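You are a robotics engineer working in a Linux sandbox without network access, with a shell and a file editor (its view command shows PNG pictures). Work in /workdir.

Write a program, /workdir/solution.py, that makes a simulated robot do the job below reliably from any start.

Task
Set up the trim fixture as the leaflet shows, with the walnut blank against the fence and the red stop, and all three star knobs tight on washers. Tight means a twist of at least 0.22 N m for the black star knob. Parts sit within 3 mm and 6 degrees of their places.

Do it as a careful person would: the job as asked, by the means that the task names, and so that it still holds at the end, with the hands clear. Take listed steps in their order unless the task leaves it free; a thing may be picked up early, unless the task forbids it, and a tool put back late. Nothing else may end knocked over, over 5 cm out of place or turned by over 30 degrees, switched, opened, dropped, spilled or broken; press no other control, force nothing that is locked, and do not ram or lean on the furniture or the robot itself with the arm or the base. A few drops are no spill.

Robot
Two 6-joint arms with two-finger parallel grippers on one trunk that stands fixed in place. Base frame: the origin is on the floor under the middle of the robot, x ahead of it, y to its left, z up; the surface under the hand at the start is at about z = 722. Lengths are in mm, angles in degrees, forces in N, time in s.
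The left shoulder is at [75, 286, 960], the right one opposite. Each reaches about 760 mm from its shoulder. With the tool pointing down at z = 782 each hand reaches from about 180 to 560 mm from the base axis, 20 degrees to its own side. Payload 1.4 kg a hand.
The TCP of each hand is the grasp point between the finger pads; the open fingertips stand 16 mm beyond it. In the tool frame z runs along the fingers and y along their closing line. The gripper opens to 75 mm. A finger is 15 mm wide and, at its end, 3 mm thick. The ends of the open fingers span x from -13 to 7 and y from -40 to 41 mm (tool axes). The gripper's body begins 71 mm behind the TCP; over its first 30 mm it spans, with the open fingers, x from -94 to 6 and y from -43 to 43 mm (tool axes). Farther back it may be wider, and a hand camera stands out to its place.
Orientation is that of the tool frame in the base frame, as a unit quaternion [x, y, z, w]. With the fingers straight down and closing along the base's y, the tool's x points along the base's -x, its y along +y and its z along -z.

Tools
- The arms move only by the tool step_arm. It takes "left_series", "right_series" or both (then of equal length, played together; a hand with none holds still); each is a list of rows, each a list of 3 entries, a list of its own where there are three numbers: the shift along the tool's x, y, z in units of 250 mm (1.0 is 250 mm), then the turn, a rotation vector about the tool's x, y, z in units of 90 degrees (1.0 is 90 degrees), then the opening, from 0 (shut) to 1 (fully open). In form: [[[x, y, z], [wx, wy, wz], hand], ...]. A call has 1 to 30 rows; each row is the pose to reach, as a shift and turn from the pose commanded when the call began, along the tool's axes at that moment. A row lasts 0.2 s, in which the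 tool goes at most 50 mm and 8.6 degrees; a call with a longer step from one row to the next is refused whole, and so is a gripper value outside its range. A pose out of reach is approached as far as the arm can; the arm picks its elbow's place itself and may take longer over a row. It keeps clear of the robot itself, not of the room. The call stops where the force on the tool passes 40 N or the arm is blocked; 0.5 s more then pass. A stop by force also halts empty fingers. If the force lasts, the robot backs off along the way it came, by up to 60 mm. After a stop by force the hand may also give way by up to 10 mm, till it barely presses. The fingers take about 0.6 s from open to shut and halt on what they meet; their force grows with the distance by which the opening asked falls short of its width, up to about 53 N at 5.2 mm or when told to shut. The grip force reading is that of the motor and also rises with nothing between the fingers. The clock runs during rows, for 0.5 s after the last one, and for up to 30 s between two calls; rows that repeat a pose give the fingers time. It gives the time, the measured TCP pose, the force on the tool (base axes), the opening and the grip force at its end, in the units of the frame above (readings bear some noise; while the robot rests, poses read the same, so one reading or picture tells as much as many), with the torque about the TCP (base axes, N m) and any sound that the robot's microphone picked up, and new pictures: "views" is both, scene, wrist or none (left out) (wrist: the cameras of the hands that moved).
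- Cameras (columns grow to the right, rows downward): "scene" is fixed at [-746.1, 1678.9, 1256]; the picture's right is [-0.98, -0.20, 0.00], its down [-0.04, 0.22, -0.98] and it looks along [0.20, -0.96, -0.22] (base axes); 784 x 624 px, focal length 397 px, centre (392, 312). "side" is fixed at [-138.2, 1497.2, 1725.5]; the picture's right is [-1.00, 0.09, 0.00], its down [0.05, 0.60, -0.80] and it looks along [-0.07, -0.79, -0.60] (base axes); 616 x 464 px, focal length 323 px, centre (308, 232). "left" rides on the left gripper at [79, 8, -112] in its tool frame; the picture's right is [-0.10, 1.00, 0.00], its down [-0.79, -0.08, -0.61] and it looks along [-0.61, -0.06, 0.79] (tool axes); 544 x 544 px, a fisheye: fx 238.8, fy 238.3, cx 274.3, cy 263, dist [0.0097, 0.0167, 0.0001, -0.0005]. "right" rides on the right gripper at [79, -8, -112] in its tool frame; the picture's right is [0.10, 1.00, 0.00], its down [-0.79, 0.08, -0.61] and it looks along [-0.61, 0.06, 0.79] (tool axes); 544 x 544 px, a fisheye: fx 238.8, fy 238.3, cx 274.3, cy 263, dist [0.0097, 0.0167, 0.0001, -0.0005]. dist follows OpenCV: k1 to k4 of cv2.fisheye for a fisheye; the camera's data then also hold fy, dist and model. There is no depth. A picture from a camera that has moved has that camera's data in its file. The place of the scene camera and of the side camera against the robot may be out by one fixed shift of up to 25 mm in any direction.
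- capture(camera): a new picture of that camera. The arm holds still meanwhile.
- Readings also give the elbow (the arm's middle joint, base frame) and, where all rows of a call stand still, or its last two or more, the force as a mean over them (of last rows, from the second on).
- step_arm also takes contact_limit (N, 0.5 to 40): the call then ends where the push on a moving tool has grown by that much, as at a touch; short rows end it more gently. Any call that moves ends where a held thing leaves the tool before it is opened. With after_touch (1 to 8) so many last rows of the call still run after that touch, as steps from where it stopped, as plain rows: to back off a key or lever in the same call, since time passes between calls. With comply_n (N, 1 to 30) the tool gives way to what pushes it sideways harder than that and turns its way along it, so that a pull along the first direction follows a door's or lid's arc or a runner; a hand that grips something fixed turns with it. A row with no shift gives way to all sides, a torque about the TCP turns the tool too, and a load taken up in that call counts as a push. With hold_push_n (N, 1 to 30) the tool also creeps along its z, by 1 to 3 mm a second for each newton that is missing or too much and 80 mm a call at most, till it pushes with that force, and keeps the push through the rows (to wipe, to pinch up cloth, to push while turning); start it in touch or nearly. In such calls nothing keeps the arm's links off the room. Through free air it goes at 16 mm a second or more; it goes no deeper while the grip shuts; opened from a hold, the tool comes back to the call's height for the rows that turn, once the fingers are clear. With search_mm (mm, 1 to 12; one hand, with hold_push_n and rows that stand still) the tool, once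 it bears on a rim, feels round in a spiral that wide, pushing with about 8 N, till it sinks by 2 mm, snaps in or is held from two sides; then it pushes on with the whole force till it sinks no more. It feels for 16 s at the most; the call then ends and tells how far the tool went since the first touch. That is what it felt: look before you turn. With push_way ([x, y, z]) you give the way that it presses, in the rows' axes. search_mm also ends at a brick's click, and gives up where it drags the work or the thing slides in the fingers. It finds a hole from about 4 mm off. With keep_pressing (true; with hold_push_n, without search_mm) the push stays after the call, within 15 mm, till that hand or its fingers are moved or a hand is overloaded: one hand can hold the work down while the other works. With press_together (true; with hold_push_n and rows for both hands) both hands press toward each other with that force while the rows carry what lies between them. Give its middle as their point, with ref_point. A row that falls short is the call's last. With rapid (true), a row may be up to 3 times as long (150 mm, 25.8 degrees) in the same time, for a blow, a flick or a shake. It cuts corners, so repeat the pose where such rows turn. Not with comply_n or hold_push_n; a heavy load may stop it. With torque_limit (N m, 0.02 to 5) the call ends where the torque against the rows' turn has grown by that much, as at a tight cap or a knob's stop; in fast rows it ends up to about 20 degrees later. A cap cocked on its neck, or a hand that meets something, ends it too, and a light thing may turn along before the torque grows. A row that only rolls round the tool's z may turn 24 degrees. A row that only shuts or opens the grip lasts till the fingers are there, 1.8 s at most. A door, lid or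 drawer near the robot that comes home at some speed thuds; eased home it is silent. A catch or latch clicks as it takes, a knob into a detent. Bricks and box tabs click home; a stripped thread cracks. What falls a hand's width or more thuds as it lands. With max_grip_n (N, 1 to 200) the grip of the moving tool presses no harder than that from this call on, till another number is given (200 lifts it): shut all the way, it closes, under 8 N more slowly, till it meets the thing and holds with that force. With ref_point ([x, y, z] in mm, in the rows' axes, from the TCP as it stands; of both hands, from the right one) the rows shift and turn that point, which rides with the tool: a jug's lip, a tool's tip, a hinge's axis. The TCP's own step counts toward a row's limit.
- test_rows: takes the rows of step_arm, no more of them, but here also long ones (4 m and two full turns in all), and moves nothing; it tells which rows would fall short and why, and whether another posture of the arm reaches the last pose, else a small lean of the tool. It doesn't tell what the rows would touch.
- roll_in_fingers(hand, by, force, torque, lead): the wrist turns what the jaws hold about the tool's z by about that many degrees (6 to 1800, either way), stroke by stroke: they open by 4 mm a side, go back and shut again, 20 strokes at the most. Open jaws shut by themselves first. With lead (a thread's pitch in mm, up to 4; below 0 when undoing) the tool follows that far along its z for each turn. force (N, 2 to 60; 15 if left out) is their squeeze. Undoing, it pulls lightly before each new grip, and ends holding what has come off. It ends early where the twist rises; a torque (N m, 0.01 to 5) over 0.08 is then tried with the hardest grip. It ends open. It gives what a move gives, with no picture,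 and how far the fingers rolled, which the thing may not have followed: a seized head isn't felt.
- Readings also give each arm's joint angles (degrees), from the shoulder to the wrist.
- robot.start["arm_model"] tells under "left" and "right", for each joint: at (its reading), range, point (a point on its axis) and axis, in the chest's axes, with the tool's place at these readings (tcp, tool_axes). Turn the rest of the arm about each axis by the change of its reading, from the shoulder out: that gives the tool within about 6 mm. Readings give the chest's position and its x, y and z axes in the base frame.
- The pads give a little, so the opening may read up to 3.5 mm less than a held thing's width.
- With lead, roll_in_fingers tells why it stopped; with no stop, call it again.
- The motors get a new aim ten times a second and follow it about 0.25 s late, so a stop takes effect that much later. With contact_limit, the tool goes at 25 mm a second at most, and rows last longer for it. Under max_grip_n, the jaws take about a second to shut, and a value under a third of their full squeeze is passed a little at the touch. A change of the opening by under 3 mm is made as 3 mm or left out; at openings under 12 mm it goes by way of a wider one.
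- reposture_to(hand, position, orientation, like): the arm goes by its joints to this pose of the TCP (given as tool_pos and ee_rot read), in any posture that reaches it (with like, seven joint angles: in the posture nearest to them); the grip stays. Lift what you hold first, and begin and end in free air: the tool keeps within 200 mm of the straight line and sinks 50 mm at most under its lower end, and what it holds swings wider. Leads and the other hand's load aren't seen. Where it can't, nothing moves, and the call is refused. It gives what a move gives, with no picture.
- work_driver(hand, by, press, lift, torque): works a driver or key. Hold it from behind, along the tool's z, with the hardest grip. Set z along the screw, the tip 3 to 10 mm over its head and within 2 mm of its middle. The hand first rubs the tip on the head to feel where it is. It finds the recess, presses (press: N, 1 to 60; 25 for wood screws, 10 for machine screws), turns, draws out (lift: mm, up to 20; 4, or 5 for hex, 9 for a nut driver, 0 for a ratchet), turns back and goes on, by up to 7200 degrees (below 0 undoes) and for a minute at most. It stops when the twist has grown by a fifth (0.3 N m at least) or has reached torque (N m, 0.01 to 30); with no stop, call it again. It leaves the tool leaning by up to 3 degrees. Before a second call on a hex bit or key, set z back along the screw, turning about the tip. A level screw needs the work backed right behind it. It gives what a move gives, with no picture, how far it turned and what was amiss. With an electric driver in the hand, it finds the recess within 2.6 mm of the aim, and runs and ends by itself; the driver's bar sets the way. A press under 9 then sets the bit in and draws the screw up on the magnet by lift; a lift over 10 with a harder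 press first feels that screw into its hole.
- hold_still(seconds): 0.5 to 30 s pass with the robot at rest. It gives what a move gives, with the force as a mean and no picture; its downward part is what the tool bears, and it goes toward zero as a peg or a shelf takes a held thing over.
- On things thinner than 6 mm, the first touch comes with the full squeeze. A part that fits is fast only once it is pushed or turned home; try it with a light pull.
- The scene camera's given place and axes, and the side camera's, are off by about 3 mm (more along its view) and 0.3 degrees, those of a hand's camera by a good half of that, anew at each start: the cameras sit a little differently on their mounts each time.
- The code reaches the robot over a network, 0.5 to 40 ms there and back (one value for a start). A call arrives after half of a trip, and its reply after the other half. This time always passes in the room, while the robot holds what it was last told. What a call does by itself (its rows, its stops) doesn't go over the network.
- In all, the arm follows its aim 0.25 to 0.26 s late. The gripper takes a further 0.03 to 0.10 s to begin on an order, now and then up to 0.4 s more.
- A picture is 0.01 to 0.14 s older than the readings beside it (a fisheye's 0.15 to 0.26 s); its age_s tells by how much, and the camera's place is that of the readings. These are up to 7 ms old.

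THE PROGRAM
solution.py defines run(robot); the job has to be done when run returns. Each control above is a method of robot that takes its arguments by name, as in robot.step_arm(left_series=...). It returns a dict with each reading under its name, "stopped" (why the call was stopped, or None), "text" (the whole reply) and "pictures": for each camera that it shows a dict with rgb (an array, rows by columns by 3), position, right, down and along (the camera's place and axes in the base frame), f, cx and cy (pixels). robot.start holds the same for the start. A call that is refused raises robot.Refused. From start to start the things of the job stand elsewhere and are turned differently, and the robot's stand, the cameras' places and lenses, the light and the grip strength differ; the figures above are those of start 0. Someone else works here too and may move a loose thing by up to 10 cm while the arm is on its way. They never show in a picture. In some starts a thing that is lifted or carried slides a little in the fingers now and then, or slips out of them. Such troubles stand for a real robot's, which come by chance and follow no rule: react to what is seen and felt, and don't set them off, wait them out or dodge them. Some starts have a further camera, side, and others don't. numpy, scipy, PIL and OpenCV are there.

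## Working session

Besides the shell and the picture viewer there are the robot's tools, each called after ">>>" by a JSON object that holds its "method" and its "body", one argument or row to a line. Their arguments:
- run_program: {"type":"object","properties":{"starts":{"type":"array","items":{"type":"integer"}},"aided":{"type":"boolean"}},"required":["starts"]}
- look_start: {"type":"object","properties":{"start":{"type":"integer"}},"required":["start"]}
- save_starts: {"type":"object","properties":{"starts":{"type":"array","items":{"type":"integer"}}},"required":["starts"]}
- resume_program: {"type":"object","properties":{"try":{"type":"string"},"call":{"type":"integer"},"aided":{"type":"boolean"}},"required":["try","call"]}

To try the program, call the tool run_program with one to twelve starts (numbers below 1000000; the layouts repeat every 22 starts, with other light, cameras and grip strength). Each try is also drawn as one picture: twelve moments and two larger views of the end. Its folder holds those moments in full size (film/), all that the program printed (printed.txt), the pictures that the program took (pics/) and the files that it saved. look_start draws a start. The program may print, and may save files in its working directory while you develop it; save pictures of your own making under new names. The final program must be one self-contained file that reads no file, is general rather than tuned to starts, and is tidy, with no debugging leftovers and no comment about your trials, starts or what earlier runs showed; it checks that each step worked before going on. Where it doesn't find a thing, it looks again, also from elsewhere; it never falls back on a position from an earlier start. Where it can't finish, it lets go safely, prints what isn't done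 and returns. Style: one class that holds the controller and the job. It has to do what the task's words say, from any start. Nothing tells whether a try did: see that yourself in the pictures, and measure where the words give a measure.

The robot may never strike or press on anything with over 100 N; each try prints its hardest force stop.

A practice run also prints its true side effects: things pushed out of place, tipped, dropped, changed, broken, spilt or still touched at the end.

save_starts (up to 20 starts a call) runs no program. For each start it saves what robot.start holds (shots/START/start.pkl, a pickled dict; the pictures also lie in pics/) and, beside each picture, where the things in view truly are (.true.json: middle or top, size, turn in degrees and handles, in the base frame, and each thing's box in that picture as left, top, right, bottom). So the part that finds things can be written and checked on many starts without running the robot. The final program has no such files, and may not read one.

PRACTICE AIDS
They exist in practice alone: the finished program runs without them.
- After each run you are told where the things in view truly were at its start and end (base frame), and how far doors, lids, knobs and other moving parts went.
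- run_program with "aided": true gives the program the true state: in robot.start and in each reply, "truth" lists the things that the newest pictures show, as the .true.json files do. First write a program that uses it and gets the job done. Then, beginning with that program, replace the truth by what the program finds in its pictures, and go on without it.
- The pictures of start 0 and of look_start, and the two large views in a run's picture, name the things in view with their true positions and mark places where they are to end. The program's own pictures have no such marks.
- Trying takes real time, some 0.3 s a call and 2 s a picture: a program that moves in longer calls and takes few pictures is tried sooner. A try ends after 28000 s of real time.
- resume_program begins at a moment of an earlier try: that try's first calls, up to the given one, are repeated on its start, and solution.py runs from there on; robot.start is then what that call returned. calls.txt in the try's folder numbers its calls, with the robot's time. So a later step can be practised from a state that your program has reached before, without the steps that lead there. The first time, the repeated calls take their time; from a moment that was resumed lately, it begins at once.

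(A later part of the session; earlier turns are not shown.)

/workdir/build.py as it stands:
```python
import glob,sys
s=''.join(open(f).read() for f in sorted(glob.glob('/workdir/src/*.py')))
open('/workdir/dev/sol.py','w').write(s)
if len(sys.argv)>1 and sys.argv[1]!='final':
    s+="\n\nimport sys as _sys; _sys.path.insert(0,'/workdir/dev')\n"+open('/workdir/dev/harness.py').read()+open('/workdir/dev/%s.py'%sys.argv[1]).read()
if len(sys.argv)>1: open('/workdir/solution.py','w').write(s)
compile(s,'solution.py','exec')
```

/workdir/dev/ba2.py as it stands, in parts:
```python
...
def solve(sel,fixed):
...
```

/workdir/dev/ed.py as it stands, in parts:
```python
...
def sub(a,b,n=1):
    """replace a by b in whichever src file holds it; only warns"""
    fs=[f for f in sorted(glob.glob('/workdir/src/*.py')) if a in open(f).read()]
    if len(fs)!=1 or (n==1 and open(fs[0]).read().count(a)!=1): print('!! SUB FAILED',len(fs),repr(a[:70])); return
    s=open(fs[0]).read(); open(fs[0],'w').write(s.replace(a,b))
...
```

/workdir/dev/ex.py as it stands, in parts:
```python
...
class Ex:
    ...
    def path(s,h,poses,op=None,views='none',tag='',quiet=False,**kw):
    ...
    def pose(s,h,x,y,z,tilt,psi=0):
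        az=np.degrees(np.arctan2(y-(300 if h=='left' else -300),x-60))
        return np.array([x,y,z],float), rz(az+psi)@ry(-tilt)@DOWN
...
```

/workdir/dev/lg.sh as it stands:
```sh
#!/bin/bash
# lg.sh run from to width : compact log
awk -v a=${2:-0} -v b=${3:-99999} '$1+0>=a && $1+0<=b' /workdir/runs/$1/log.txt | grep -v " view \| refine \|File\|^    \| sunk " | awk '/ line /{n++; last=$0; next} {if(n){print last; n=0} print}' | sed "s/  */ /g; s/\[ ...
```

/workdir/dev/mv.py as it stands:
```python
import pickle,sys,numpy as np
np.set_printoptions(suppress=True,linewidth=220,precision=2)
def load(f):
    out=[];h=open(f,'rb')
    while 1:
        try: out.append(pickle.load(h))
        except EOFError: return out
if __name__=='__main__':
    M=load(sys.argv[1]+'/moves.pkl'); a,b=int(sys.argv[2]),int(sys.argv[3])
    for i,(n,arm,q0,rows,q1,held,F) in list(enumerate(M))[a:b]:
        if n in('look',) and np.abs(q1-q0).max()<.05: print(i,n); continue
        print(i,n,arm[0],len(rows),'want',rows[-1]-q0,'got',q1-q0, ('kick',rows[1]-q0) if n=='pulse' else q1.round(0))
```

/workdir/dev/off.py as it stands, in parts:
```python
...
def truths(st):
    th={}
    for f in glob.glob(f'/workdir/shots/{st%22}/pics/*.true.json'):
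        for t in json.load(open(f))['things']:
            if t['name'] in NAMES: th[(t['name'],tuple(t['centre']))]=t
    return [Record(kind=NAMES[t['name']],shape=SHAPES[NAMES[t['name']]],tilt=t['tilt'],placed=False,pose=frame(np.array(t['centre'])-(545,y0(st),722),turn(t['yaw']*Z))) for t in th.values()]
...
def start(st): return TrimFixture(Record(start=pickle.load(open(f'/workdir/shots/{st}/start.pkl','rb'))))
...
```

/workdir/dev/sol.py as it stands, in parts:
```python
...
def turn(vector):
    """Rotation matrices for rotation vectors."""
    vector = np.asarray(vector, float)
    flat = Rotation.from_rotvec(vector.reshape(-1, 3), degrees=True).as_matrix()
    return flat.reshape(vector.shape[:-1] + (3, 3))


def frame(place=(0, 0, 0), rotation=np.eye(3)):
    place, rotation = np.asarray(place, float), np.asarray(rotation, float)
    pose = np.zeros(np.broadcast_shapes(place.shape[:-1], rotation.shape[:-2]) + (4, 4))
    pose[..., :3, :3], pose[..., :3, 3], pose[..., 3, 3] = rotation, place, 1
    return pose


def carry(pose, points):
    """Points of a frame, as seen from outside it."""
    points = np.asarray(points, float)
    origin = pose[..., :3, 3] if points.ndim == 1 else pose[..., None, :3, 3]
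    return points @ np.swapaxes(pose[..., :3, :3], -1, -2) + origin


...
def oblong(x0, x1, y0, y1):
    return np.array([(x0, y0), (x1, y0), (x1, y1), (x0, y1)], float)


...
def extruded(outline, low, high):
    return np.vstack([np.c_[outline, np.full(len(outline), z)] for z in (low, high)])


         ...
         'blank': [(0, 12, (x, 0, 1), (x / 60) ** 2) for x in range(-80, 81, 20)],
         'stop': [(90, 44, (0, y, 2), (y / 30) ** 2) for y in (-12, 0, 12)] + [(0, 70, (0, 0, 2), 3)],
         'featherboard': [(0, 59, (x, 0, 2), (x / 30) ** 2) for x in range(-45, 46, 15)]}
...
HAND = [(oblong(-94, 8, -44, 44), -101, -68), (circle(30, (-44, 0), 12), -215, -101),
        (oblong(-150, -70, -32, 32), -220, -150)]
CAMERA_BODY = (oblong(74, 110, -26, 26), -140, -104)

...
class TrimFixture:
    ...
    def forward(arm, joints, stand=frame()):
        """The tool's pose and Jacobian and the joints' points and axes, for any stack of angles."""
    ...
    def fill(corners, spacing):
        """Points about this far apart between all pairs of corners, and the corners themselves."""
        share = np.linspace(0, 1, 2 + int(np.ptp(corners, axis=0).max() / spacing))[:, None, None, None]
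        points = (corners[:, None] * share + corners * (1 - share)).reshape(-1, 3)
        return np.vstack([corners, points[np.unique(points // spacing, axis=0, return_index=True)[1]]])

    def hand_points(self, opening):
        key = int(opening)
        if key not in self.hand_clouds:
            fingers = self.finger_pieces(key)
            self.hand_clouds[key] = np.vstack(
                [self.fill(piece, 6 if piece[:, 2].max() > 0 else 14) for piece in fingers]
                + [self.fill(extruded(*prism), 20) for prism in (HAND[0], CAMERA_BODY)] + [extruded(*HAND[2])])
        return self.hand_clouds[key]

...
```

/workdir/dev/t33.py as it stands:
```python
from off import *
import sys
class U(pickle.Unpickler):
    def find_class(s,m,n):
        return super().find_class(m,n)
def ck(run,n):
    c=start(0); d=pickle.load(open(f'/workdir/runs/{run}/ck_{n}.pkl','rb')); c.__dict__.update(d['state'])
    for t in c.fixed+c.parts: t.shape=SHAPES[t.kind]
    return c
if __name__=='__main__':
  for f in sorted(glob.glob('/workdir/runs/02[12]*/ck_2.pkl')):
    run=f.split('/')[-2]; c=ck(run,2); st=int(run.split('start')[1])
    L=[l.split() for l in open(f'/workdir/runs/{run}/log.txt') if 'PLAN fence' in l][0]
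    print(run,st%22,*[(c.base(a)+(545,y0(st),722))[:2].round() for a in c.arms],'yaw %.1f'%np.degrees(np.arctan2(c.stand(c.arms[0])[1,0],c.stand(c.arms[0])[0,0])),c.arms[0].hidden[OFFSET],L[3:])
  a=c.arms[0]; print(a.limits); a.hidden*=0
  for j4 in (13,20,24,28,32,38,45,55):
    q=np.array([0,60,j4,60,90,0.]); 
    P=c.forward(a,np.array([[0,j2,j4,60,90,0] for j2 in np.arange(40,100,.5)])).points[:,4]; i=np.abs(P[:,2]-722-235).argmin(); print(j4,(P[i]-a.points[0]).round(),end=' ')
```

```bash
cd /workdir/dev && export OMP_NUM_THREADS=1 OPENBLAS_NUM_THREADS=1 && cat t30.py ed.py; python3 - <<'E'
from off import *
for t in truths(17): print(t.kind,t.pose[:3,3],t.tilt,round(np.degrees(np.arctan2(t.pose[1,0],t.pose[0,0]))))
E
```

```text
from t25 import *
import sys
def dd(c,w): return 'none' if not w else '%s c%.1f sh%s tilt%d roll%d'%(w.arm.name[0],w.cost,(w.path[-1]-w.path[0])[:2,3].round().astype(int).tolist(),np.degrees(np.arccos(-w.path[0][2,2])),np.degrees(np.arcsin(w.path[0][2,1])))
def take(c,p,goal,direct):
    o=[]
    for drags in range(5):
        t0=time.time(); m=c.plan(p,goal,(),direct); o.append(desc(c,m)+(' s%.1f'%m.strain if m else '')+' %.0fs'%(time.time()-t0))
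        if m and m.strain<5+2*drags: break
        t0=time.time(); w=c.way_to_drag(p) if drags<4 else None; o.append('DRAG '+dd(c,w)+' %.0fs'%(time.time()-t0))
        if not w: break
        p.pose=frame((w.path[-1]-w.path[0])[:3,3])@p.pose
    return ' > '.join(o)
for st in map(int,sys.argv[1:]):
    c=world(st); g=lambda k:[t for t in c.parts if t.kind==k][0]; s=g('stop'); goal=raised(SEAT['stop'],2)
    c.fixed.append(c.new_thing('fence',SEATS['fence'][0])); m=c.plan(s,goal); c.fixed.pop()
    print(st,'stop', 'ok '+desc(c,m) if m and m.strain<=4 else take(c,s,goal,False))
    for k in ('pin','fence','stop','blank'): put(c,k)
    print('   fb',take(c,g('featherboard'),raised(SEAT['featherboard'],19),True),flush=True)
import glob
def sub(a,b,n=1):
    """replace a by b in whichever src file holds it; only warns"""
    fs=[f for f in sorted(glob.glob('/workdir/src/*.py')) if a in open(f).read()]
    if len(fs)!=1 or (n==1 and open(fs[0]).read().count(a)!=1): print('!! SUB FAILED',len(fs),repr(a[:70])); return
    s=open(fs[0]).read(); open(fs[0],'w').write(s.replace(a,b))
def meth(name,text):
    """replace a whole method (text includes its def line); empty text deletes it"""
    import re
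    for f in sorted(glob.glob('/workdir/src/*.py')):
        s=open(f).read(); m=re.search(r'(    @staticmethod\n)?    def %s\(.*?\n(?=    def |    @static|    # [A-Z]|\Z)'%name,s,re.S)
        if m: open(f,'w').write(s[:m.start()]+(text.strip('\n')+'\n\n' if text else '')+s[m.end():]); return
    print('!! METH FAILED',name)
pin [ -85. -323.   37.] 0 -90
pin [ -85. -367.   37.] 0 -90
fence [  0. 205.  27.] 0 0
stop [ 143. -271.   20.] 0 118
blank [  0. 265.  22.] 0 0
featherboard [-72. 373.  20.] 0 -139
washer [ -85. -262.   21.] 0 -90
washer [ -30. -262.   21.] 0 -90
washer [  25. -262.   21.] 0 -90
knob [-183. -243.   12.] 0 30
knob [ -38. -387.   24.] 0 66
knob [  75. -357.   24.] 0 -59
```

```bash
cd /workdir && export OMP_NUM_THREADS=1 OPENBLAS_NUM_THREADS=1 && cat > /tmp/e.py <<'E'
from ed import *
sub("CAMERA_BODY = (oblong(74, 110, -26, 26), -140, -104)","CAMERA_BODY = carry(frame((79, 0, -112), turn(-38 * Y)), extruded(oblong(-15, 15, -24, 24), -28, 2))")
sub("+ [self.fill(extruded(*prism), 20) for prism in (HAND[0], CAMERA_BODY)] + [extruded(*HAND[2])])",
    "+ [self.fill(extruded(*HAND[0]), 20), self.fill(CAMERA_BODY, 15), extruded(*HAND[2])])")
sub("""         'stop': [(90, 44, (0, y, 2), (y / 30) ** 2) for y in (-12, 0, 12)] + [(0, 70, (0, 0, 2), 3)],""",
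"""         'stop': [(90, 44, (0, y, 2), (y / 24) ** 2) for y in range(-24, 25, 12)]
         + [(0, 70, (x, 0, 2), 3 + (x / 12) ** 2) for x in (-12, 0, 12)],""")
E
PYTHONPATH=dev python3 /tmp/e.py && python3 build.py && cd dev && (timeout 550 python3 t30.py 17 0 1 2 3 4 5 6 7 8 9 > /tmp/a.txt & timeout 550 python3 t30.py 10 11 12 13 14 15 16 18 19 20 21 > /tmp/b.txt; wait; cat /tmp/a.txt /tmp/b.txt | cut -c1-250); cat t25.py
```

```text
17 stop ok r c12.2 st8 tilt 50/50 w44
   fb l c4.4 st1 tilt 15/15 w59 s0.5 0s
0 stop r c12.9 st34 tilt 34/35 w70 s4.4 6s
   fb l c6.7 st1 tilt 20/20 w59 s1.3 0s
1 stop l c12.5 st9 tilt 45/45 w44 s3.1 6s
   fb l c6.5 st1 tilt 20/20 w59 s1.1 0s
2 stop l c16.3 st8 tilt 45/45 w70 s6.6 6s > DRAG l c2.6 sh[-74, 74] tilt50 roll0 0s > l c12.2 st8 tilt 24/24 w70 s4.0 6s
   fb l c6.5 st1 tilt 20/20 w59 s1.1 0s
3 stop ok l c11.4 st6 tilt 35/34 w44
   fb l c12.4 st2 tilt 45/45 w59 s3.2 0s
4 stop l c16.4 st8 tilt 45/45 w70 s6.7 7s > DRAG l c2.7 sh[-57, 57] tilt50 roll0 1s > l c12.4 st8 tilt 29/29 w70 s4.1 6s
   fb NONE 1s > DRAG l c1.1 sh[-97, -40] tilt35 roll0 2s > l c3.8 st1 tilt 0/0 w59 s0.5 0s
5 stop ok r c9.3 st4 tilt 24/24 w44
   fb NONE 1s > DRAG l c1.0 sh[-97, -40] tilt30 roll0 2s > l c4.3 st1 tilt 9/9 w59 s0.6 0s
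6 stop ok l c11.1 st11 tilt 24/24 w70
   fb l c12.2 st11 tilt 45/45 w59 s3.2 1s
7 stop r c15.1 st4 tilt 45/45 w44 s4.3 7s
   fb l c3.8 st1 tilt 0/0 w59 s0.5 0s
8 stop ok r c13.4 st8 tilt 50/50 w44
   fb l c8.0 st1 tilt 25/24 w59 s2.6 0s
9 stop NONE 6s > DRAG r c3.3 sh[-105, 0] tilt50 roll0 1s > r c10.1 st36 tilt 34/34 w44 s2.0 6s
   fb l c10.0 st6 tilt 34/34 w59 s1.8 1s
10 stop NONE 6s > DRAG l c2.5 sh[-38, 92] tilt50 roll0 1s > l c9.4 st34 tilt 29/30 w44 s1.3 6s
   fb l c4.0 st1 tilt 0/0 w59 s0.7 0s
11 stop l c15.6 st8 tilt 45/45 w70 s5.9 6s > DRAG l c2.0 sh[-67, 67] tilt45 roll0 1s > l c12.1 st8 tilt 24/24 w70 s4.0 6s
   fb l c5.6 st1 tilt 15/15 w59 s1.2 0s
12 stop r c15.9 st6 tilt 40/39 w70 s5.8 6s > DRAG r c1.4 sh[-105, 0] tilt40 roll0 1s > r c9.1 st11 tilt 20/20 w44 s1.1 6s
   fb l c4.1 st1 tilt 0/0 w59 s0.8 0s
13 stop ok l c10.0 st2 tilt 34/34 w44
   fb l c4.1 st1 tilt 9/9 w59 s0.7 0s
14 stop ok l c10.7 st1 tilt 34/34 w44
   fb l c4.4 st1 tilt 9/9 w59 s0.6 0s
15 stop l c12.4 st2 tilt 45/45 w44 s2.6 7s
   fb l c5.5 st1 tilt 20/20 w59 s1.2 0s
16 stop ok l c10.1 st1 tilt 34/34 w44
   fb l c6.6 st1 tilt 15/15 w59 s2.9 0s
18 stop ok l c11.8 st9 tilt 39/39 w44
   fb l c4.1 st1 tilt 9/9 w59 s0.7 0s
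19 stop l c13.7 st11 tilt 40/39 w70 s5.1 7s > DRAG l c1.6 sh[-40, 97] tilt39 roll0 1s > l c10.9 st9 tilt 40/39 w44 s2.6 7s
   fb l c10.8 st2 tilt 35/34 w59 s3.0 1s
20 stop l c14.9 st6 tilt 45/45 w44 s4.3 7s
   fb NONE 1s > DRAG l c0.7 sh[-74, -74] tilt25 roll0 3s > l c3.6 st1 tilt 0/0 w59 s0.3 0s
21 stop r c16.3 st6 tilt 45/45 w70 s5.8 7s > DRAG r c1.9 sh[-97, -40] tilt45 roll0 1s > l c11.5 st6 tilt 34/34 w44 s1.8 6s
   fb l c4.0 st1 tilt 0/0 w59 s0.7 0s
from off import *
def world(st):
    c=start(st)
    for a in c.arms: a.stand=frame((-545,-y0(st),-722))
    c.parts=truths(st)
    for t in c.parts:
        if t.tilt>20: t.pose=t.pose@frame(rotation=turn(t.tilt*X))
    return c
def desc(c,m):
    if not m: return 'NONE'
    return '%s c%.1f st%d tilt %d/%d w%d'%(m.arm.name[0],m.cost,m.station,np.degrees(np.arccos(-(m.start@m.grip)[2,2])),np.degrees(np.arccos(-(m.end@m.grip)[2,2])),m.width)
SEAT=dict(fence=frame((12.7,0,PLATE_TOP+15),turn(90*Z)),stop=frame((-38.4,-112.2,PLATE_TOP+8),turn(-90*Z)),blank=frame((-19,20.3,PLATE_TOP+10),turn(90*Z)),featherboard=frame((-44.8,35.15,PLATE_TOP+8),turn(-90*Z)))
def put(c,k):
    if k=='pin':
        for t,h in zip([t for t in c.parts if t.kind=='pin'],PIN_HOLES): t.pose=frame((*h,42)); t.placed=True
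    else:
        t=[t for t in c.parts if t.kind==k][0]; t.pose=SEAT[k]; t.placed=True
if __name__=='__main__':
  for st in map(int,sys.argv[1:]) if (sys:=__import__('sys')) else 0:
    c=world(st); g=lambda k:[t for t in c.parts if t.kind==k][0]
    s=g('stop'); d=[np.linalg.norm((carry(c.stand(a),a.points[0])-s.pose[:3,3])[:2]) for a in c.arms]
    a=desc(c,c.plan(s,raised(SEAT['stop'],2))); put(c,'pin'); put(c,'fence')
    b=desc(c,c.plan(s,raised(SEAT['stop'],2))); put(c,'stop'); put(c,'blank')
    print(st,'d %d %d'%tuple(d),'early',a,'| late',b,'| feather',desc(c,c.plan(g('featherboard'),raised(SEAT['featherboard'],19))),flush=True)
```

```bash
cd /workdir && dev/lg.sh 022_start256 200 1400 170 | grep -v "hover-truth\|seat-truth" | head -130
```

```text
218 line 7 [-24.7 0.2 -24.7 1. 12. -0.4] 29.19
227 entered [21. 3.6 -14.6 -4.2 -4.2 1.3] [4.1 -1.6 8. ]
230 SEAT fence 0.37 [7.9 0.8 -1.4 -0.5 9.9 5.4]
234 SEAT fence 0.27 [1.7 0.4 9.4 -4.3 1.4 1.3]
236 hover fence 0.15
239 pressed [-25.6 10.8 -29.6 2.9 5.9 -0.1] [0.3 -0.6 1. ]
245 SEAT fence 0.22 [3.5 -0.1 10.4 -4.6 -3.2 2.2]
247 hover fence 0.13
255 pressed [-35.2 14.5 -45.3 3.5 8.7 -0.3] [1.4 -1. 10.3]
261 SEAT fence 0.23 [4.4 -0.2 9. -4. -3. 2.6]
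261 MISHAP the fence is not on its seat
266 fetch fence [17.1 0.3 25. ] [((0.64), [23.7, 0.3, 43.6])]
266 PLAN fence left 12.99 2.4 1
268 hover fence 0.71
276 gripped 29.8 [-1. 1.8 -13.2 0.5 0.3 -0.1]
317 line 7 [-29. 1.5 -6. 0.5 7.6 -0.6] 10.55
325 entered [-30.4 1.6 -21. 0.1 4.4 0.2] [-5.1 0.3 -0.4]
328 SEAT fence 0.0 [-0.7 0. 27.6 0.2 -1.1 -2.6]
332 SEAT fence 0.03 [-0.6 -0.1 -4.7 -0.1 -3.6 -0.1]
332 MISHAP the fence is not on its seat
336 fetch fence [12.1 0.4 25. ] [((0.66), [-21.9, 2.2, 43.7])]
336 PLAN fence
336 DRAG left 0.33 [-19. 1.8 76.1] [-36.3 43.4 76.1] [0.3 -0.1 -0.9]
338 hover fence 0.65
340 pressed [-1.7 0.6 -0. -0.2 0.1 -0. ] [4. -4.4 7.4]
346 fetch fence [-39.2 44. 25. ] [((0.64), [-35.2, 32.8, 43.7])]
346 PLAN fence left 19.17 2.72 1
348 hover fence 0.48
351 gripped 29.6 [0.8 0.8 -0.6 0. 0. -0. ]
372 line 3 [4.2 2.8 3.8 0.2 4. 0.1] 0.75
377 SLID
392 line 7 [3.9 1.8 30.5 -0. 1.1 -0.1] -25.97
399 entered [4.1 10.6 -39. -0.4 0.9 0.4] [4.5 -2. 3.4]
402 SEAT fence 0.55 [-2. 0.4 1. -0.2 -3.2 0.1]
406 SEAT fence 0.79 [-0.3 -0.1 -0. -0. -0.8 -0. ]
406 == CKPT 3 t=842 real=1411 cpu=95
410 fetch stop [-226.9 37. 25. ] [((0.46), [-224.5, 37.4, 8.8])]
410 PLAN stop left 5.33 0.85 1
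412 hover stop 0.58
424 gripped 43.4 [9.2 -1.1 2.9 0.3 -1.1 0.1]
428 SLID
465 line 7 [6.9 -0.5 4.4 0.3 -0.5 0.2] 0.14
471 entered [-3.9 -2.7 0.3 -1. 0.1 -0.3] [-1.8 2.3 4.9]
508 line 7 [5.6 2.9 4.2 1.2 -0.4 0.6] 0.31
514 entered [-3.2 -1.8 0.3 -0.5 -0. -0.5] [-1.7 0.5 6.2]
551 line 7 [5.9 1.4 4.6 0.8 -0.7 0.4] -0.11
557 entered [-4.5 -3.2 -0. -1. 0.4 -0.6] [0.8 0.6 7.2]
594 line 7 [6.7 2.2 4.5 1.7 -1. 0.6] -0.0
600 entered [-4. -1.4 -0. -0.9 0.4 -0.1] [-0.8 0.2 6.8]
637 line 7 [4.4 4.5 0. 2. -0.6 0.6] 3.36
643 entered [-6.4 -3.8 -0. -1.2 1. -0.5] [-0.8 2.1 5.4]
680 line 7 [6.2 2.8 3.9 1.1 -0.2 0.6] 0.58
686 entered [-3.2 -6.5 0.1 -1.9 0.3 -0.7] [0.9 -0.6 6.4]
723 line 7 [5. 1.1 4.4 0.5 -1.1 0.2] 0.12
729 entered [-5.4 0.2 0.1 -0.4 0.9 -0.2] [0.2 0.4 6.8]
766 line 7 [8.4 1.5 3.3 0.7 -1.8 0.9] 1.21
772 entered [-4.1 -6.1 0.4 -1.1 -0. -0.4] [0.7 -0.6 7.9]
809 line 7 [3.9 0.2 5.4 0.3 -0.3 0.2] -0.87
815 entered [-0.2 -2.5 0.8 -1. 0.2 -0.3] [2.3 0.2 6.7]
816 MISHAP the stop would not go on
827 put [-4.8 -3.8 -0.6 -1.1 0.8 -0.6] [0.2 1.7 4.9]
834 fetch stop [-229.2 33.2 25. ] [((0.48), [-231.5, 32.9, 8.7])]
834 PLAN stop left 5.24 0.8 1
836 hover stop 0.54
848 gripped 43.5 [8.5 0.6 2.1 0.6 -2.3 0.4]
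889 line 7 [4.6 1.4 3.6 0.9 -0.5 0.5] 0.85
895 entered [-3.3 -1.8 0.8 -0.8 0.3 -0.1] [-1.2 0.8 6.7]
932 line 7 [5.2 0.8 4.1 1.1 -0.2 0.4] 0.37
938 entered [-4. -3.1 0.4 -1.3 0.6 -0.5] [0.6 1. 6.8]
975 line 7 [4.4 3. 4. 1. -0.1 0.4] 0.5
981 entered [-4.8 -5.2 0.5 -1.2 0.7 -0.6] [1.7 -1.2 6.8]
1018 line 7 [5. 1.4 4.4 0.4 -0.5 0.3] 0.11
1024 entered [-3.3 -2.9 0.4 -0.9 -0.3 -0.4] [0.4 -0.1 6.1]
1061 line 7 [4.7 1.4 4.1 1.4 -0.5 0.2] 0.4
1067 entered [-5.2 -1.8 0.3 -0.9 0.6 -0.5] [-0.9 2.6 5.9]
1104 line 7 [5.5 1.4 3.9 0.5 0.2 0.5] 0.57
1110 entered [-3.2 -4.5 0.4 -0.6 -0. -0.5] [-0.6 1.5 5.3]
1147 line 7 [5.3 1.6 4.2 0.8 -0.8 0.6] 0.34
1153 entered [-5.8 -0.6 0.3 -0.8 1.1 -0.2] [1.7 0.4 7.6]
1190 line 7 [3.5 2. 4. 0.2 -0.6 0.3] 0.48
1196 entered [-3.1 -4.3 0.5 -0.5 0.4 -0.7] [0. -0.5 6.7]
1233 line 7 [5.4 0.9 4.3 0.5 -0.9 0.1] 0.18
1239 entered [-2.5 -2.5 0.4 -0.6 0.3 -0.2] [0.1 0.3 6.5]
1240 MISHAP the stop would not go on
1251 put [-10.8 -1. -0. -0.9 0.6 -0.5] [-0.7 1.9 8.9]
1258 fetch stop [-241.7 32.2 25. ] [((0.48), [-243.2, 32.1, 8.7])]
1258 PLAN stop left 5.28 0.83 1
1260 hover stop 0.52
1268 MISHAP the left arm was stopped: stopped in row 9 (left hand): the force on the tool passed its limit at 46 N (the readings are from after the stop) (hand on the rob
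1273 fetch stop [-242.8 32.2 25. ] [((0.54), [-242.9, 32.4, 8.8])]
1273 PLAN stop left 5.21 0.79 1
1275 hover stop 0.53
1284 gripped 43.0 [-2.2 1.6 -3.3 0.5 1. 0.1]
1314 line 5 [-0. -0.1 0. 0.3 0.5 0. ] 5.25
1319 entered [-0.2 0.2 -29.3 0. 0.1 -0. ] [-3.5 2. 0.1]
1322 SEAT stop 0.67 [0.2 -0.4 0.8 -0.2 -0.5 0.1]
1322 == CKPT 4 t=2087 real=3488 cpu=122
1326 fetch blank [-0.1 265.3 25. ] [((0.58), [-0.3, 265.5, 22.8])]
1326 PLAN blank left 6.8 0.59 1
1328 hover blank 0.51
1335 gripped 11.0 [-0.4 -0.6 1. 0.1 0.2 0.2]
1339 SLID
1344 put [-1. 0.4 -1.4 -0.3 -0.1 -0. ] [2.9 -0.7 1.9]
1358 pushed [-23.2 134.5 38.4] 134.17 [-21.5 129.9 38.3] 129.47
1364 pushed [-22.9 133.7 39. ] 133.86 [-21.4 129.8 38.3] 129.47
1370 squeezed 41.8
1373 SEAT blank 0.62 [1.8 0.2 -0.1 0. 0.1 -0. ]
1373 == CKPT 5 t=2183 real=3585 cpu=127
1377 fetch featherboard [-44.1 393.8 25. ] [((0.46), [-43.8, 393.6, 19.7])]
1377 PLAN featherboard left 5.26 1.07 1
1379 hover featherboard 0.61
1383 gripped 58.2 [0.4 0.4 -0.6 -0.1 -0.3 0.2]
```

```bash
cd /workdir && dev/lg.sh 022_start256 100 225 170 | grep -v "hover-truth\|seat-truth" | tail -22; cat dev/mv2.py; python3 - <<'E'
import sys; sys.path.insert(0,'/workdir/dev')
from mv import *
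np.set_printoptions(precision=1)
M=load('/workdir/runs/022_start256/moves.pkl')
i0=[i for i,m in enumerate(M) if m[5]=='fence'][0]
for i,(n,arm,q0,rows,q1,held,F) in list(enumerate(M))[i0-1:i0+75]:
    if n=='pulse' and i%4: continue
    print(i,n,arm[0],len(rows),'minJ4 %.0f'%rows[:,2].min(),'end',rows[-1],'lag',q1-rows[-1],held)
E
```

```text
104 hover pin 0.34
107 gripped 8.6 [-0.9 -0.5 -1.1 -0.3 0.8 -0.1]
126 line 3 [0.5 0.7 0. -0. -0.2 -1.9] 4.77
128 SLID
135 line 6 [0.1 0.3 0. -0.1 0.3 -2.6] 6.07
137 entered [0.7 0. -10.7 0.2 -0.1 0.2] [-2.3 -3. -0.7]
140 SEAT pin 0.42 [0.1 -0.1 -0.9 -0. -0.1 0. ]
140 == CKPT 2 t=286 real=421 cpu=40
145 fetch fence [-0. 205.5 25. ] [((0.59), [-0.2, 205.3, 27.2])]
145 PLAN fence
145 DRAG left 0.3 [-12.6 205.4 59.4] [-87.6 205.4 59.4] [0.3 0. -1. ]
147 hover fence 0.47
153 pressed [0.5 -1.8 0.2 -0.5 0. -0.2] [6. -0.7 6.9]
159 fetch fence [-75.4 205.4 25. ] [((0.53), [-21.2, 205.2, 27.2])]
159 PLAN fence
159 DRAG left 0.19 [-18.5 205.1 59.4] [-93.5 205.1 59.4] [0.3 0. -1. ]
161 hover fence 0.46
165 pressed [0.3 -1.6 0.2 -0.4 0. -0.6] [5.2 -0.5 7.1]
171 fetch fence [-96.2 205.3 25. ] [((0.55), [-40.7, 205.3, 27.1])]
171 PLAN fence left 17.64 1.96 1
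173 hover fence 0.49
177 gripped 29.6 [1.1 0.1 0.3 0.2 -0.1 -0. ]
# mv2.py run : moves with index; prints a window around an index or the lag statistics
from mv import *
M=load('/workdir/runs/'+sys.argv[1]+'/moves.pkl')
if len(sys.argv)==2:
    for arm in('left','right'):
        A=[(i,q1-rows[-1]) for i,(n,a,q0,rows,q1,h,F) in enumerate(M) if a==arm]
        for k in range(0,len(A),25): print(arm,A[k][0],np.median([x[1] for x in A[k:k+25]],0))
112 follow l 9 minJ4 118 end [ -6.6  31.1 118.6  -3.7  86.3  -6.2] lag [-0.1 -0.1 -0.1  0.4  0.  -0. ] fence
113 follow l 17 minJ4 29 end [  7.4  71.5  29.7  78.6  50.6 -82.3] lag [ 0.   2.1 -0.1  0.8  0.9 -0. ] fence
114 follow l 8 minJ4 30 end [  7.6  72.1  32.1  75.7  50.5 -81.6] lag [-0.  -0.9  0.8 -0.4  0.5  0.2] fence
115 follow l 8 minJ4 27 end [  7.5  74.3  28.2  75.3  50.1 -81.4] lag [-0.1  0.9 -2.1  0.1  0.2  0.1] fence
116 pulse l 4 minJ4 26 end [  7.5  75.2  26.1  76.5  50.  -81.5] lag [ 0.1  2.8 -3.7  2.3  0.3 -0.3] fence
119 follow l 10 minJ4 7 end [  8.1  84.6   8.1  81.2  50.3 -80.5] lag [ 0.1 -5.1  7.6 -2.6 -0.3  0.1] fence
120 pulse l 4 minJ4 16 end [  8.2  80.8  15.6  76.9  50.7 -80.4] lag [-0.  -1.4  1.1  2.6 -1.4 -0.1] fence
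121 follow l 9 minJ4 10 end [  8.2  83.1  10.8  79.5  50.6 -80.4] lag [ 0.1 -4.1  6.   2.5 -0.4  0.1] fence
122 follow l 11 minJ4 6 end [  8.3  85.    6.5  82.   51.1 -80.3] lag [ 0.2 -0.7  9.3  6.3 -0.4  0.2] fence
123 follow l 15 minJ4 -5 end [  8.1  89.4  -4.3  88.6  50.7 -80.5] lag [ 0.1 -7.2 26.3 -9.7 -0.6 -0.1] fence
124 follow l 12 minJ4 11 end [  8.2  82.3  11.7  80.1  50.9 -80.3] lag [ 0.2 -2.6  7.1  1.3 -0.4  0.4] fence
125 follow l 11 minJ4 7 end [  8.1  84.3   8.   81.4  50.5 -80.5] lag [ 0.3 -5.4 10.3 -0.2 -0.2  0.6] fence
126 follow l 11 minJ4 7 end [  8.   84.2   8.   81.2  50.3 -80.5] lag [ 0.3 -5.4 11.4 -5.7 -0.2  0.5] fence
127 follow l 8 minJ4 15 end [  7.6  80.8  15.6  76.3  50.1 -80.6] lag [ 0.1 -2.8 -0.4  0.5  0.   0.3] fence
128 follow l 9 minJ4 15 end [  7.7  80.7  15.2  76.6  50.5 -80.5] lag [-0.5 -2.7  4.3 -3.2 -2.8  0.1] fence
129 follow l 8 minJ4 15 end [  7.5  80.4  16.1  76.1  49.9 -80.7] lag [ 0.1 -2.2  1.  -2.  -0.6  0.4] fence
131 follow l 8 minJ4 15 end [  7.6  80.7  16.   76.1  49.5 -81.1] lag [ 0.  -1.9  2.2  0.2 -1.2  0.6] fence
132 follow l 8 minJ4 14 end [  7.6  81.   14.9  76.7  49.5 -81.1] lag [ 0.  -2.7  0.6 -1.2 -0.1  0.1] fence
135 follow l 9 minJ4 16 end [  7.7  79.9  17.   76.2  50.5 -81.1] lag [-0.1 -1.9  0.5 -2.3  0.3  0.7] fence
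136 pulse l 4 minJ4 17 end [  7.6  79.7  17.5  75.9  50.3 -81. ] lag [-0.3  0.5  0.8 -3.2  0.   0.5] fence
137 follow l 8 minJ4 16 end [  7.8  80.2  16.4  76.4  50.6 -81. ] lag [-0.3 -0.9  2.  -4.   0.6  0.1] fence
138 follow l 8 minJ4 18 end [  7.7  79.2  18.4  75.2  50.5 -80.9] lag [-0.2 -0.7  0.3 -2.2  0.4  0.1] fence
139 follow l 8 minJ4 18 end [  7.8  79.5  17.9  77.4  50.6 -82.1] lag [-0.2 -1.5 -0.2 -2.8  0.2  0.6] fence
140 follow l 9 minJ4 18 end [  7.9  79.4  17.6  77.7  50.9 -82.1] lag [-0.3 -0.7  0.3 -2.9  0.2  0.2] fence
141 follow l 8 minJ4 18 end [  8.   79.2  17.9  77.5  51.1 -82.1] lag [-0.4  1.  -0.3 -4.7  0.   0.2] fence
142 follow l 9 minJ4 15 end [  8.   80.3  15.7  78.7  51.1 -82.1] lag [-0.2 -2.3  1.1 -3.4  0.1 -0. ] fence
143 follow l 10 minJ4 16 end [  7.7  80.1  16.2  78.6  50.3 -81.8] lag [-0.4 -0.1  1.5 -4.4 -0.7  0.5] fence
144 follow l 8 minJ4 16 end [  7.8  80.   16.9  78.   50.5 -81.9] lag [-0.  -1.1  0.9 -2.6  0.2  0.1] fence
147 lower l 42 minJ4 17 end [  7.9  83.1  28.2  88.3  50.8 -82.3] lag [ -1.3  -4.5  -3.7 -14.8  -2.8   0.7] fence
148 follow l 19 minJ4 25 end [  6.8  80.8  28.2  77.2  48.6 -81.7] lag [-0.3 -0.2 -5.3 -2.2 -1.   0.2] fence
149 follow l 20 minJ4 24 end [  6.8  82.2  28.2  77.7  48.2 -81.7] lag [-0.4 -3.4 -4.1 -5.3 -1.   0.1] fence
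150 follow l 10 minJ4 28 end [  6.4  73.9  28.2  72.1  47.  -82.4] lag [-0.   2.3 -2.4  1.4  0.2  0. ] None
151 follow l 13 minJ4 27 end [ 15.3  57.5  47.8  54.5  74.9 -29.1] lag [ 0.  -1.1  1.6 -1.8  0.2  0.1] None
152 follow l 10 minJ4 50 end [19.2 56.7 49.9 50.3 98.7 14. ] lag [-0.1  0.3 -0.2  0.4 -0.1 -0.1] None
153 follow l 10 minJ4 50 end [23.  56.7 55.3 43.9 91.4  1.5] lag [-0.1  0.9 -0.6  0.4 -0.4 -0.3] None
154 follow l 8 minJ4 56 end [22.9 57.9 59.5 38.4 91.5  1.5] lag [ 0.1  0.1 -0.7  0.8  0.  -0.1] None
156 press l 10 minJ4 60 end [22.9 61.3 61.6 42.2 91.4  1.5] lag [ 0.1 -1.7  0.3 -1.2  0.4 -0.2] None
157 press l 2 minJ4 62 end [23.  59.6 61.9 41.  91.8  1.3] lag [ 0.1  0.  -0.1 -0.   0.1  0. ] None
158 follow l 9 minJ4 57 end [23.  56.4 57.4 48.6 91.9  1.3] lag [-0.1  0.2  0.5 -0.  -0.1  0. ] None
159 follow l 11 minJ4 59 end [ 15.3  50.9  60.4  48.4  74.9 -29. ] lag [-0.3 -1.2 -0.9  0.  -0.4 -0.3] None
160 follow l 12 minJ4 54 end [ 20.6  53.7  55.2  51.4 106.1  28.7] lag [-0.1  0.4 -0.4  0.5 -0.1 -0.2] None
161 follow l 11 minJ4 55 end [23.  56.5 55.3 44.1 91.6  1.5] lag [-0.   0.3  0.1  0.2 -0.4  0.1] None
163 follow l 9 minJ4 57 end [22.9 58.2 58.7 38.9 91.4  1.4] lag [-0.   0.   0.7 -0.1 -0.5 -0.3] None
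164 pulse l 4 minJ4 58 end [22.9 58.2 58.9 38.7 91.4  1.3] lag [ 0.1  0.2  0.2  0.1  0.1 -0. ] None
168 pulse l 4 minJ4 59 end [22.9 58.2 58.8 38.8 91.5  1.3] lag [-0.  -0.   0.5 -0.2 -0.3 -0. ] None
169 press l 10 minJ4 60 end [22.9 64.8 62.7 46.9 91.3  1.3] lag [-0.  -3.4 -1.5 -4.2 -0.1 -0.2] None
170 press l 2 minJ4 61 end [22.9 61.3 61.2 42.7 91.2  1.1] lag [ 0.1  0.2 -0.3 -0.2 -0.1  0.1] None
171 follow l 9 minJ4 56 end [22.9 58.  57.1 49.8 91.1  1.2] lag [ 0.1  0.8 -0.3  0.5  0.  -0.1] None
172 follow l 11 minJ4 58 end [ 15.4  50.8  60.5  48.4  74.8 -29.2] lag [ 0.2 -0.9 -0.4  0.2  0.  -0.1] None
173 follow l 12 minJ4 55 end [ 20.6  53.6  55.3  51.2 106.2  28.7] lag [-0.1 -0.2  0.2 -0.2  0.  -0.2] None
174 follow l 12 minJ4 57 end [ 15.4  52.8  61.1  45.8  75.  -29. ] lag [ 0.1  0.1 -0.3  0.4  0.1  0.1] None
175 follow l 12 minJ4 55 end [ 20.3  55.5  56.2  48.3 106.1  28.7] lag [-0.   0.2  0.1  0.1 -0.2 -0.3] None
176 follow l 16 minJ4 45 end [ 3.6 70.1 45.6 63.5 55.7 99.7] lag [ 0.  -0.3  0.   0.4  0.2 -0. ] None
178 follow l 10 minJ4 44 end [ 3.6 75.8 44.4 59.  55.9 99.8] lag [ 0.1 -1.7  0.8  0.2  0.1  0.1] None
180 pulse l 4 minJ4 45 end [ 3.6 75.6 45.  58.4 56.1 99.9] lag [-0.1 -0.8 -1.1  1.1 -0.1  0. ] None
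184 follow l 9 minJ4 42 end [  3.7  70.1  42.9  65.6  55.4 100.1] lag [ 0.   0.2  0.6 -0.6 -0.1  0.1] fence
185 follow l 9 minJ4 28 end [ 3.5 75.2 29.  78.2 54.8 91.4] lag [ 0.   2.4 -2.4  2.  -0.  -0.1] fence
186 follow l 8 minJ4 27 end [ 3.3 77.4 28.5 80.2 54.9 91.1] lag [-0.   0.5 -0.9  1.5 -0.1 -0.1] fence
```

```bash
cd /workdir/dev && export OMP_NUM_THREADS=1 OPENBLAS_NUM_THREADS=1 && grep -a "robot's" ../runs/022_start256/printed.txt | cut -c1-400; python3 - <<'E'
from t33 import *
from mv import load
M=load('/workdir/runs/022_start256/moves.pkl'); c=ck('022_start256',4); a=c.arms[0]
idx=[i for i,m in enumerate(M) if m[5]=='stop']; 
gaps=[i for i,j in zip(idx,idx[1:]) if j-i>3]; print(gaps)
for i in range(gaps[-1]+1,gaps[-1]+24):
    n,arm,q0,rows,q1,held,F=M[i]; T=c.forward(a,q1).pose
    print(i,n,arm[0],len(rows),'end',rows[-1],'lag',q1-rows[-1],'tcp',T[:3,3],'cam',carry(T,(95,0,-120)),F)
E
python3 - <<'E'
import cv2,json,numpy as np
ims=[]
for f in ('/workdir/shots/0/pics/000_side.png','/workdir/shots/0/pics/000_scene.png'):
    a=cv2.imread(f); d=json.load(open(f[:-3]+'json'))
    def P(p):
        p=np.array(p,float)-d['position']; z=p@d['along']; return np.array([d['cx']+d['f']*(p@d['right'])/z,d['cy']+d['f']*(p@d['down'])/z])
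    u,v=P((150,0,800)).astype(int); s=4
    im=cv2.resize(a[v-100:v+80,u-110:u+110],None,fx=s,fy=s,interpolation=cv2.INTER_CUBIC)
    im=np.clip(255*(im/255.)**.6,0,255).astype(np.uint8)
    ims.append(im)
cv2.imwrite('/tmp/a.png',np.hstack(ims))
E
```

```text
Trying again, since the left arm was stopped: stopped in row 9 (left hand): the force on the tool passed its limit at 46 N (the readings are from after the stop) (hand on the robot's body); the commanded pose is now the measured one.
[38, 607, 941]
942 follow l 10 end [ 23.92  14.85 138.16  18.37  85.84  -7.94] lag [ 0.02  0.39  0.21  2.14 -1.07 -0.05] tcp [269.83 197.15 778.61] cam [183.   262.05 886.66] [0.1 0.3 0.2]
943 follow l 10 end [ 23.89   7.41 134.53  32.13  84.76  -8.04] lag [-0.08  0.68 -0.03  2.08 -1.06 -0.05] tcp [259.91 198.8  821.27] cam [178.67 263.58 933.65] [-0.9  0.5  0.6]
944 follow l 8 end [ 31.16  19.49 115.12  42.4   85.81 -25.4 ] lag [ 0.18  1.95 -0.36  1.93 -1.74 -0.09] tcp [306.66 152.02 829.53] cam [261.92 241.37 945.46] [ 0.8 -0.4 -0.2]
945 follow l 11 end [ 22.95  20.88 113.14  43.14  94.6   25.92] lag [-0.02  0.91  0.2   1.11 -1.31 -0.42] tcp [329.46 176.1  832.36] cam [230.74 166.04 948.89] [-0.7 -1.2  0.7]
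946 follow l 9 end [ 25.7   12.04 141.84  12.01  88.62  -5.42] lag [ 0.12  0.44  0.06  2.2  -1.74  0.43] tcp [275.53 190.13 778.67] cam [177.21 254.13 876.97] [0.  0.  0.7]
947 follow l 8 end [ 25.76  12.5  141.9   11.45  88.89  -5.65] lag [ 0.07  0.04  0.04  2.06 -1.51 -0.05] tcp [278.63 190.83 778.34] cam [179.54 255.33 875.53] [ 0.2 -1.4  1.4]
948 pulse l 4 end [ 25.83  12.54 141.94  11.34  88.99  -5.69] lag [ 0.11 -0.01  0.09  1.27 -0.72  0.  ] tcp [282.44 191.34 778.23] cam [181.36 254.98 873.93] [-1.1  0.   1. ]
949 pulse l 4 end [ 25.94  12.53 142.03  11.18  89.18  -5.69] lag [-0.11  0.01 -0.03  1.5  -0.9  -0.  ] tcp [282.59 191.84 778.28] cam [181.45 255.24 874.08] [-0.2  0.5  0.3]
950 pulse l 4 end [ 25.82  12.54 142.    11.23  88.99  -5.7 ] lag [ 0.    0.14  0.    0.88 -0.81  0.  ] tcp [284.24 190.72 777.84] cam [182.55 254.61 872.73] [ 0.7 -0.8  1.4]
951 pulse l 4 end [ 25.82  12.67 142.    11.12  88.99  -5.7 ] lag [ 0.    0.19 -0.02  1.09 -0.91  0.  ] tcp [283.33 190.83 777.13] cam [182.14 254.71 872.54] [ 0.3  0.5 -0.2]
952 follow l 10 end [ 25.83   9.91 137.15  27.25  88.6   -5.66] lag [-0.01 -0.61  0.17  0.36 -0.01 -0.04] tcp [265.73 201.01 805.48] cam [175.65 258.34 915.14] [-0.2  0.7  1.5]
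953 follow l 9 end [ 31.19  19.11 115.24  42.52  85.92 -25.29] lag [-0.26  0.43  0.09  0.18 -0.14 -0.1 ] tcp [316.52 154.23 835.85] cam [264.15 243.26 948.79] [-1.   1.  -0.5]
954 follow l 11 end [ 22.93  20.67 113.37  43.15  94.61  25.99] lag [-0.03  0.66  0.3  -0.11  0.09 -0.19] tcp [334.85 178.18 832.7 ] cam [232.57 165.98 945.9 ] [ 0.   1.1 -0.4]
955 follow l 10 end [ 25.6   12.58 141.67  11.76  88.37  -5.83] lag [ 0.3  -0.29  0.45 -0.24 -0.07  0.33] tcp [286.72 189.38 779.17] cam [183.57 253.52 872.28] [-3.1  1.6  0.4]
956 pulse l 4 end [ 25.84  12.32 142.09  11.15  88.92  -5.49] lag [ 0.13 -0.01  0.07 -0.71  1.03  0.01] tcp [292.49 191.56 779.37] cam [186.34 253.45 870.61] [ 0.7  0.  -0.2]
957 pulse l 4 end [ 25.97  12.31 142.16  11.03  89.14  -5.49] lag [-0.12 -0.01 -0.04 -0.01 -0.27 -0.  ] tcp [289.45 190.15 779.28] cam [184.96 253.47 871.47] [-0.6  0.4  0.5]
958 follow l 10 end [ 25.7   22.53 143.67  -0.19  88.54  -5.77] lag [ 0.23  0.46  0.57 -0.08 -0.06  0.07] tcp [282.66 191.92 733.34] cam [181.08 255.32 828.67] [-0.2 -0.2 -0.5]
959 pulse l 4 end [ 25.93  22.56 144.24  -1.28  88.93  -5.69] lag [-0.12 -0.74 -0.02 -0.21  0.56 -0.  ] tcp [293.12 190.71 738.52] cam [186.91 253.72 828.94] [-1.1 -0.7  0.8]
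960 pulse l 4 end [ 25.81  22.58 144.22  -1.29  88.74  -5.7 ] lag [ 0.02  0.67 -0.04 -0.1  -0.06 -0.1 ] tcp [286.94 191.04 732.71] cam [183.77 254.7  826.14] [ 0.6 -0.1 -0.9]
961 pulse l 4 end [ 25.84  22.6  144.19  -1.22  88.75  -5.79] lag [ 0.07 -1.09  0.01  0.12  0.65  0.09] tcp [292.6  190.21 739.72] cam [186.66 253.53 830.24] [-0.1  0.6  0.7]
962 pulse l 4 end [ 25.9   22.59 144.2   -1.26  88.89  -5.7 ] lag [-0.22  0.64 -0.03 -0.31  0.03 -0.1 ] tcp [288.43 191.85 732.89] cam [184.56 254.96 825.92] [-0.7  1.5  3.5]
963 pulse l 4 end [ 25.68  22.61 144.17  -1.19  88.49  -5.8 ] lag [-0.01 -0.84 -0.04  0.09 -0.04  0.02] tcp [291.53 188.89 738.81] cam [186.58 253.55 829.54] [-0.5  0.5  0.1]
964 follow l 10 end [ 25.7   11.75 141.96  11.13  88.44  -5.84] lag [-0.09 -0.47 -0.2   0.55 -0.05  0.05] tcp [292.18 188.72 784.39] cam [187.13 253.43 874.96] [-0.3  0.3  1.4]
```

View /tmp/a.png

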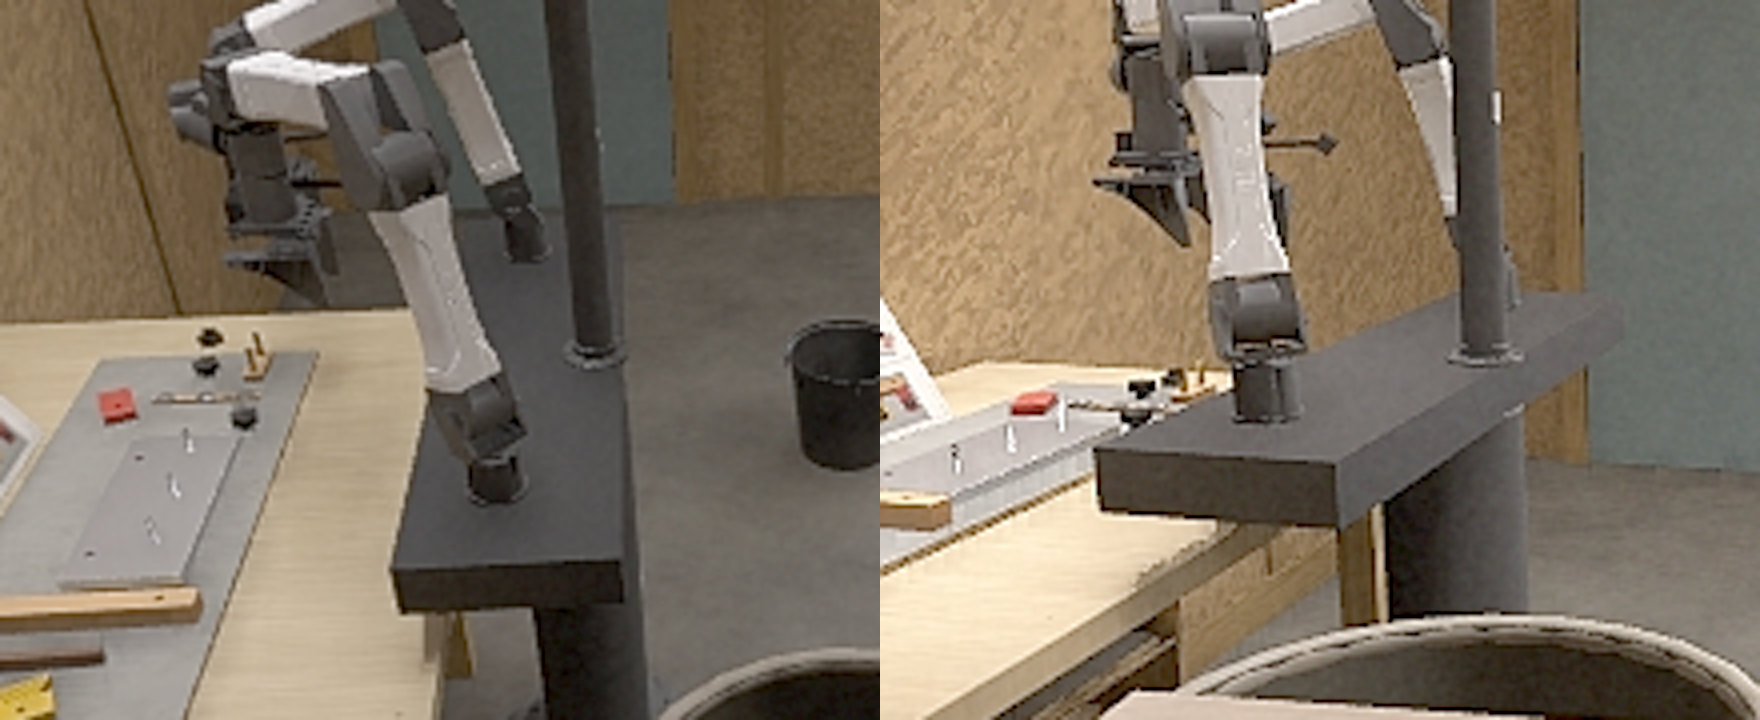

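```bash
cd /workdir/dev && python3 - <<'E'
import cv2,json,numpy as np
D=[json.load(open(f'/workdir/shots/0/pics/000_{n}.json')) for n in('side','scene')]
def P(d,p):
    p=np.array(p,float)-d['position']; z=p@d['along']; return np.array([d['cx']+d['f']*(p@d['right'])/z,d['cy']+d['f']*(p@d['down'])/z])
def ray(d,q):
    u,v=P(d,(150,0,800)).astype(int); x=(q[0]+.5)/4-.5+u-110; y=(q[1]+.5)/4-.5+v-100
    r=np.array(d['along'])+np.array(d['right'])*(x-d['cx'])/d['f']+np.array(d['down'])*(y-d['cy'])/d['f']; return r/np.linalg.norm(r)
def tri(a,b):
    A=0;B=0
    for d,q in zip(D,(a,(b[0]-880,b[1]))):
        r=ray(d,q); M=np.eye(3)-np.outer(r,r); A=A+M; B=B+M@d['position']
    return np.linalg.solve(A,B).round()
print(tri((391,568),(1095,449)),tri((400,612),(1100,513)),tri((621,561),(1336,463)),tri((496,497),(1268,420)))
from off import *
c=start(0); print(c.arms[0].points,c.arms[0].limits)
E
grep -n "fell short\|short" -r ../runs/0*/printed.txt | head -5 | cut -c1-300
```

```text
[155. 422. 860.] [156. 422. 799.] [-87. 430. 861.] [ 53. 298. 859.]
[[  60.   299.9  919. ]
 [  74.5  286.2  959.9]
 [ 125.7  237.9 1214.3]
 [ 307.5   66.4 1248.6]
 [ 336.7   39.  1174.9]
 [ 307.8   65.5 1139.3]] [[-148.  -88.    2.  -88.    2. -118.]
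 [ 173.  118.  175.   88.  178.  118.]]
../runs/004_start0/printed.txt:31:{'stopped': None, 'text': 'left hand would fall short: row 1 (row 1: joint 4 at its end (1 is at the shoulder); short by 296.0 mm and 0.0 degrees; no clear posture reaches the last pose from here)', 'left hand would fall short': 'row 1 (row 1: joint 4 at its end (1 
```

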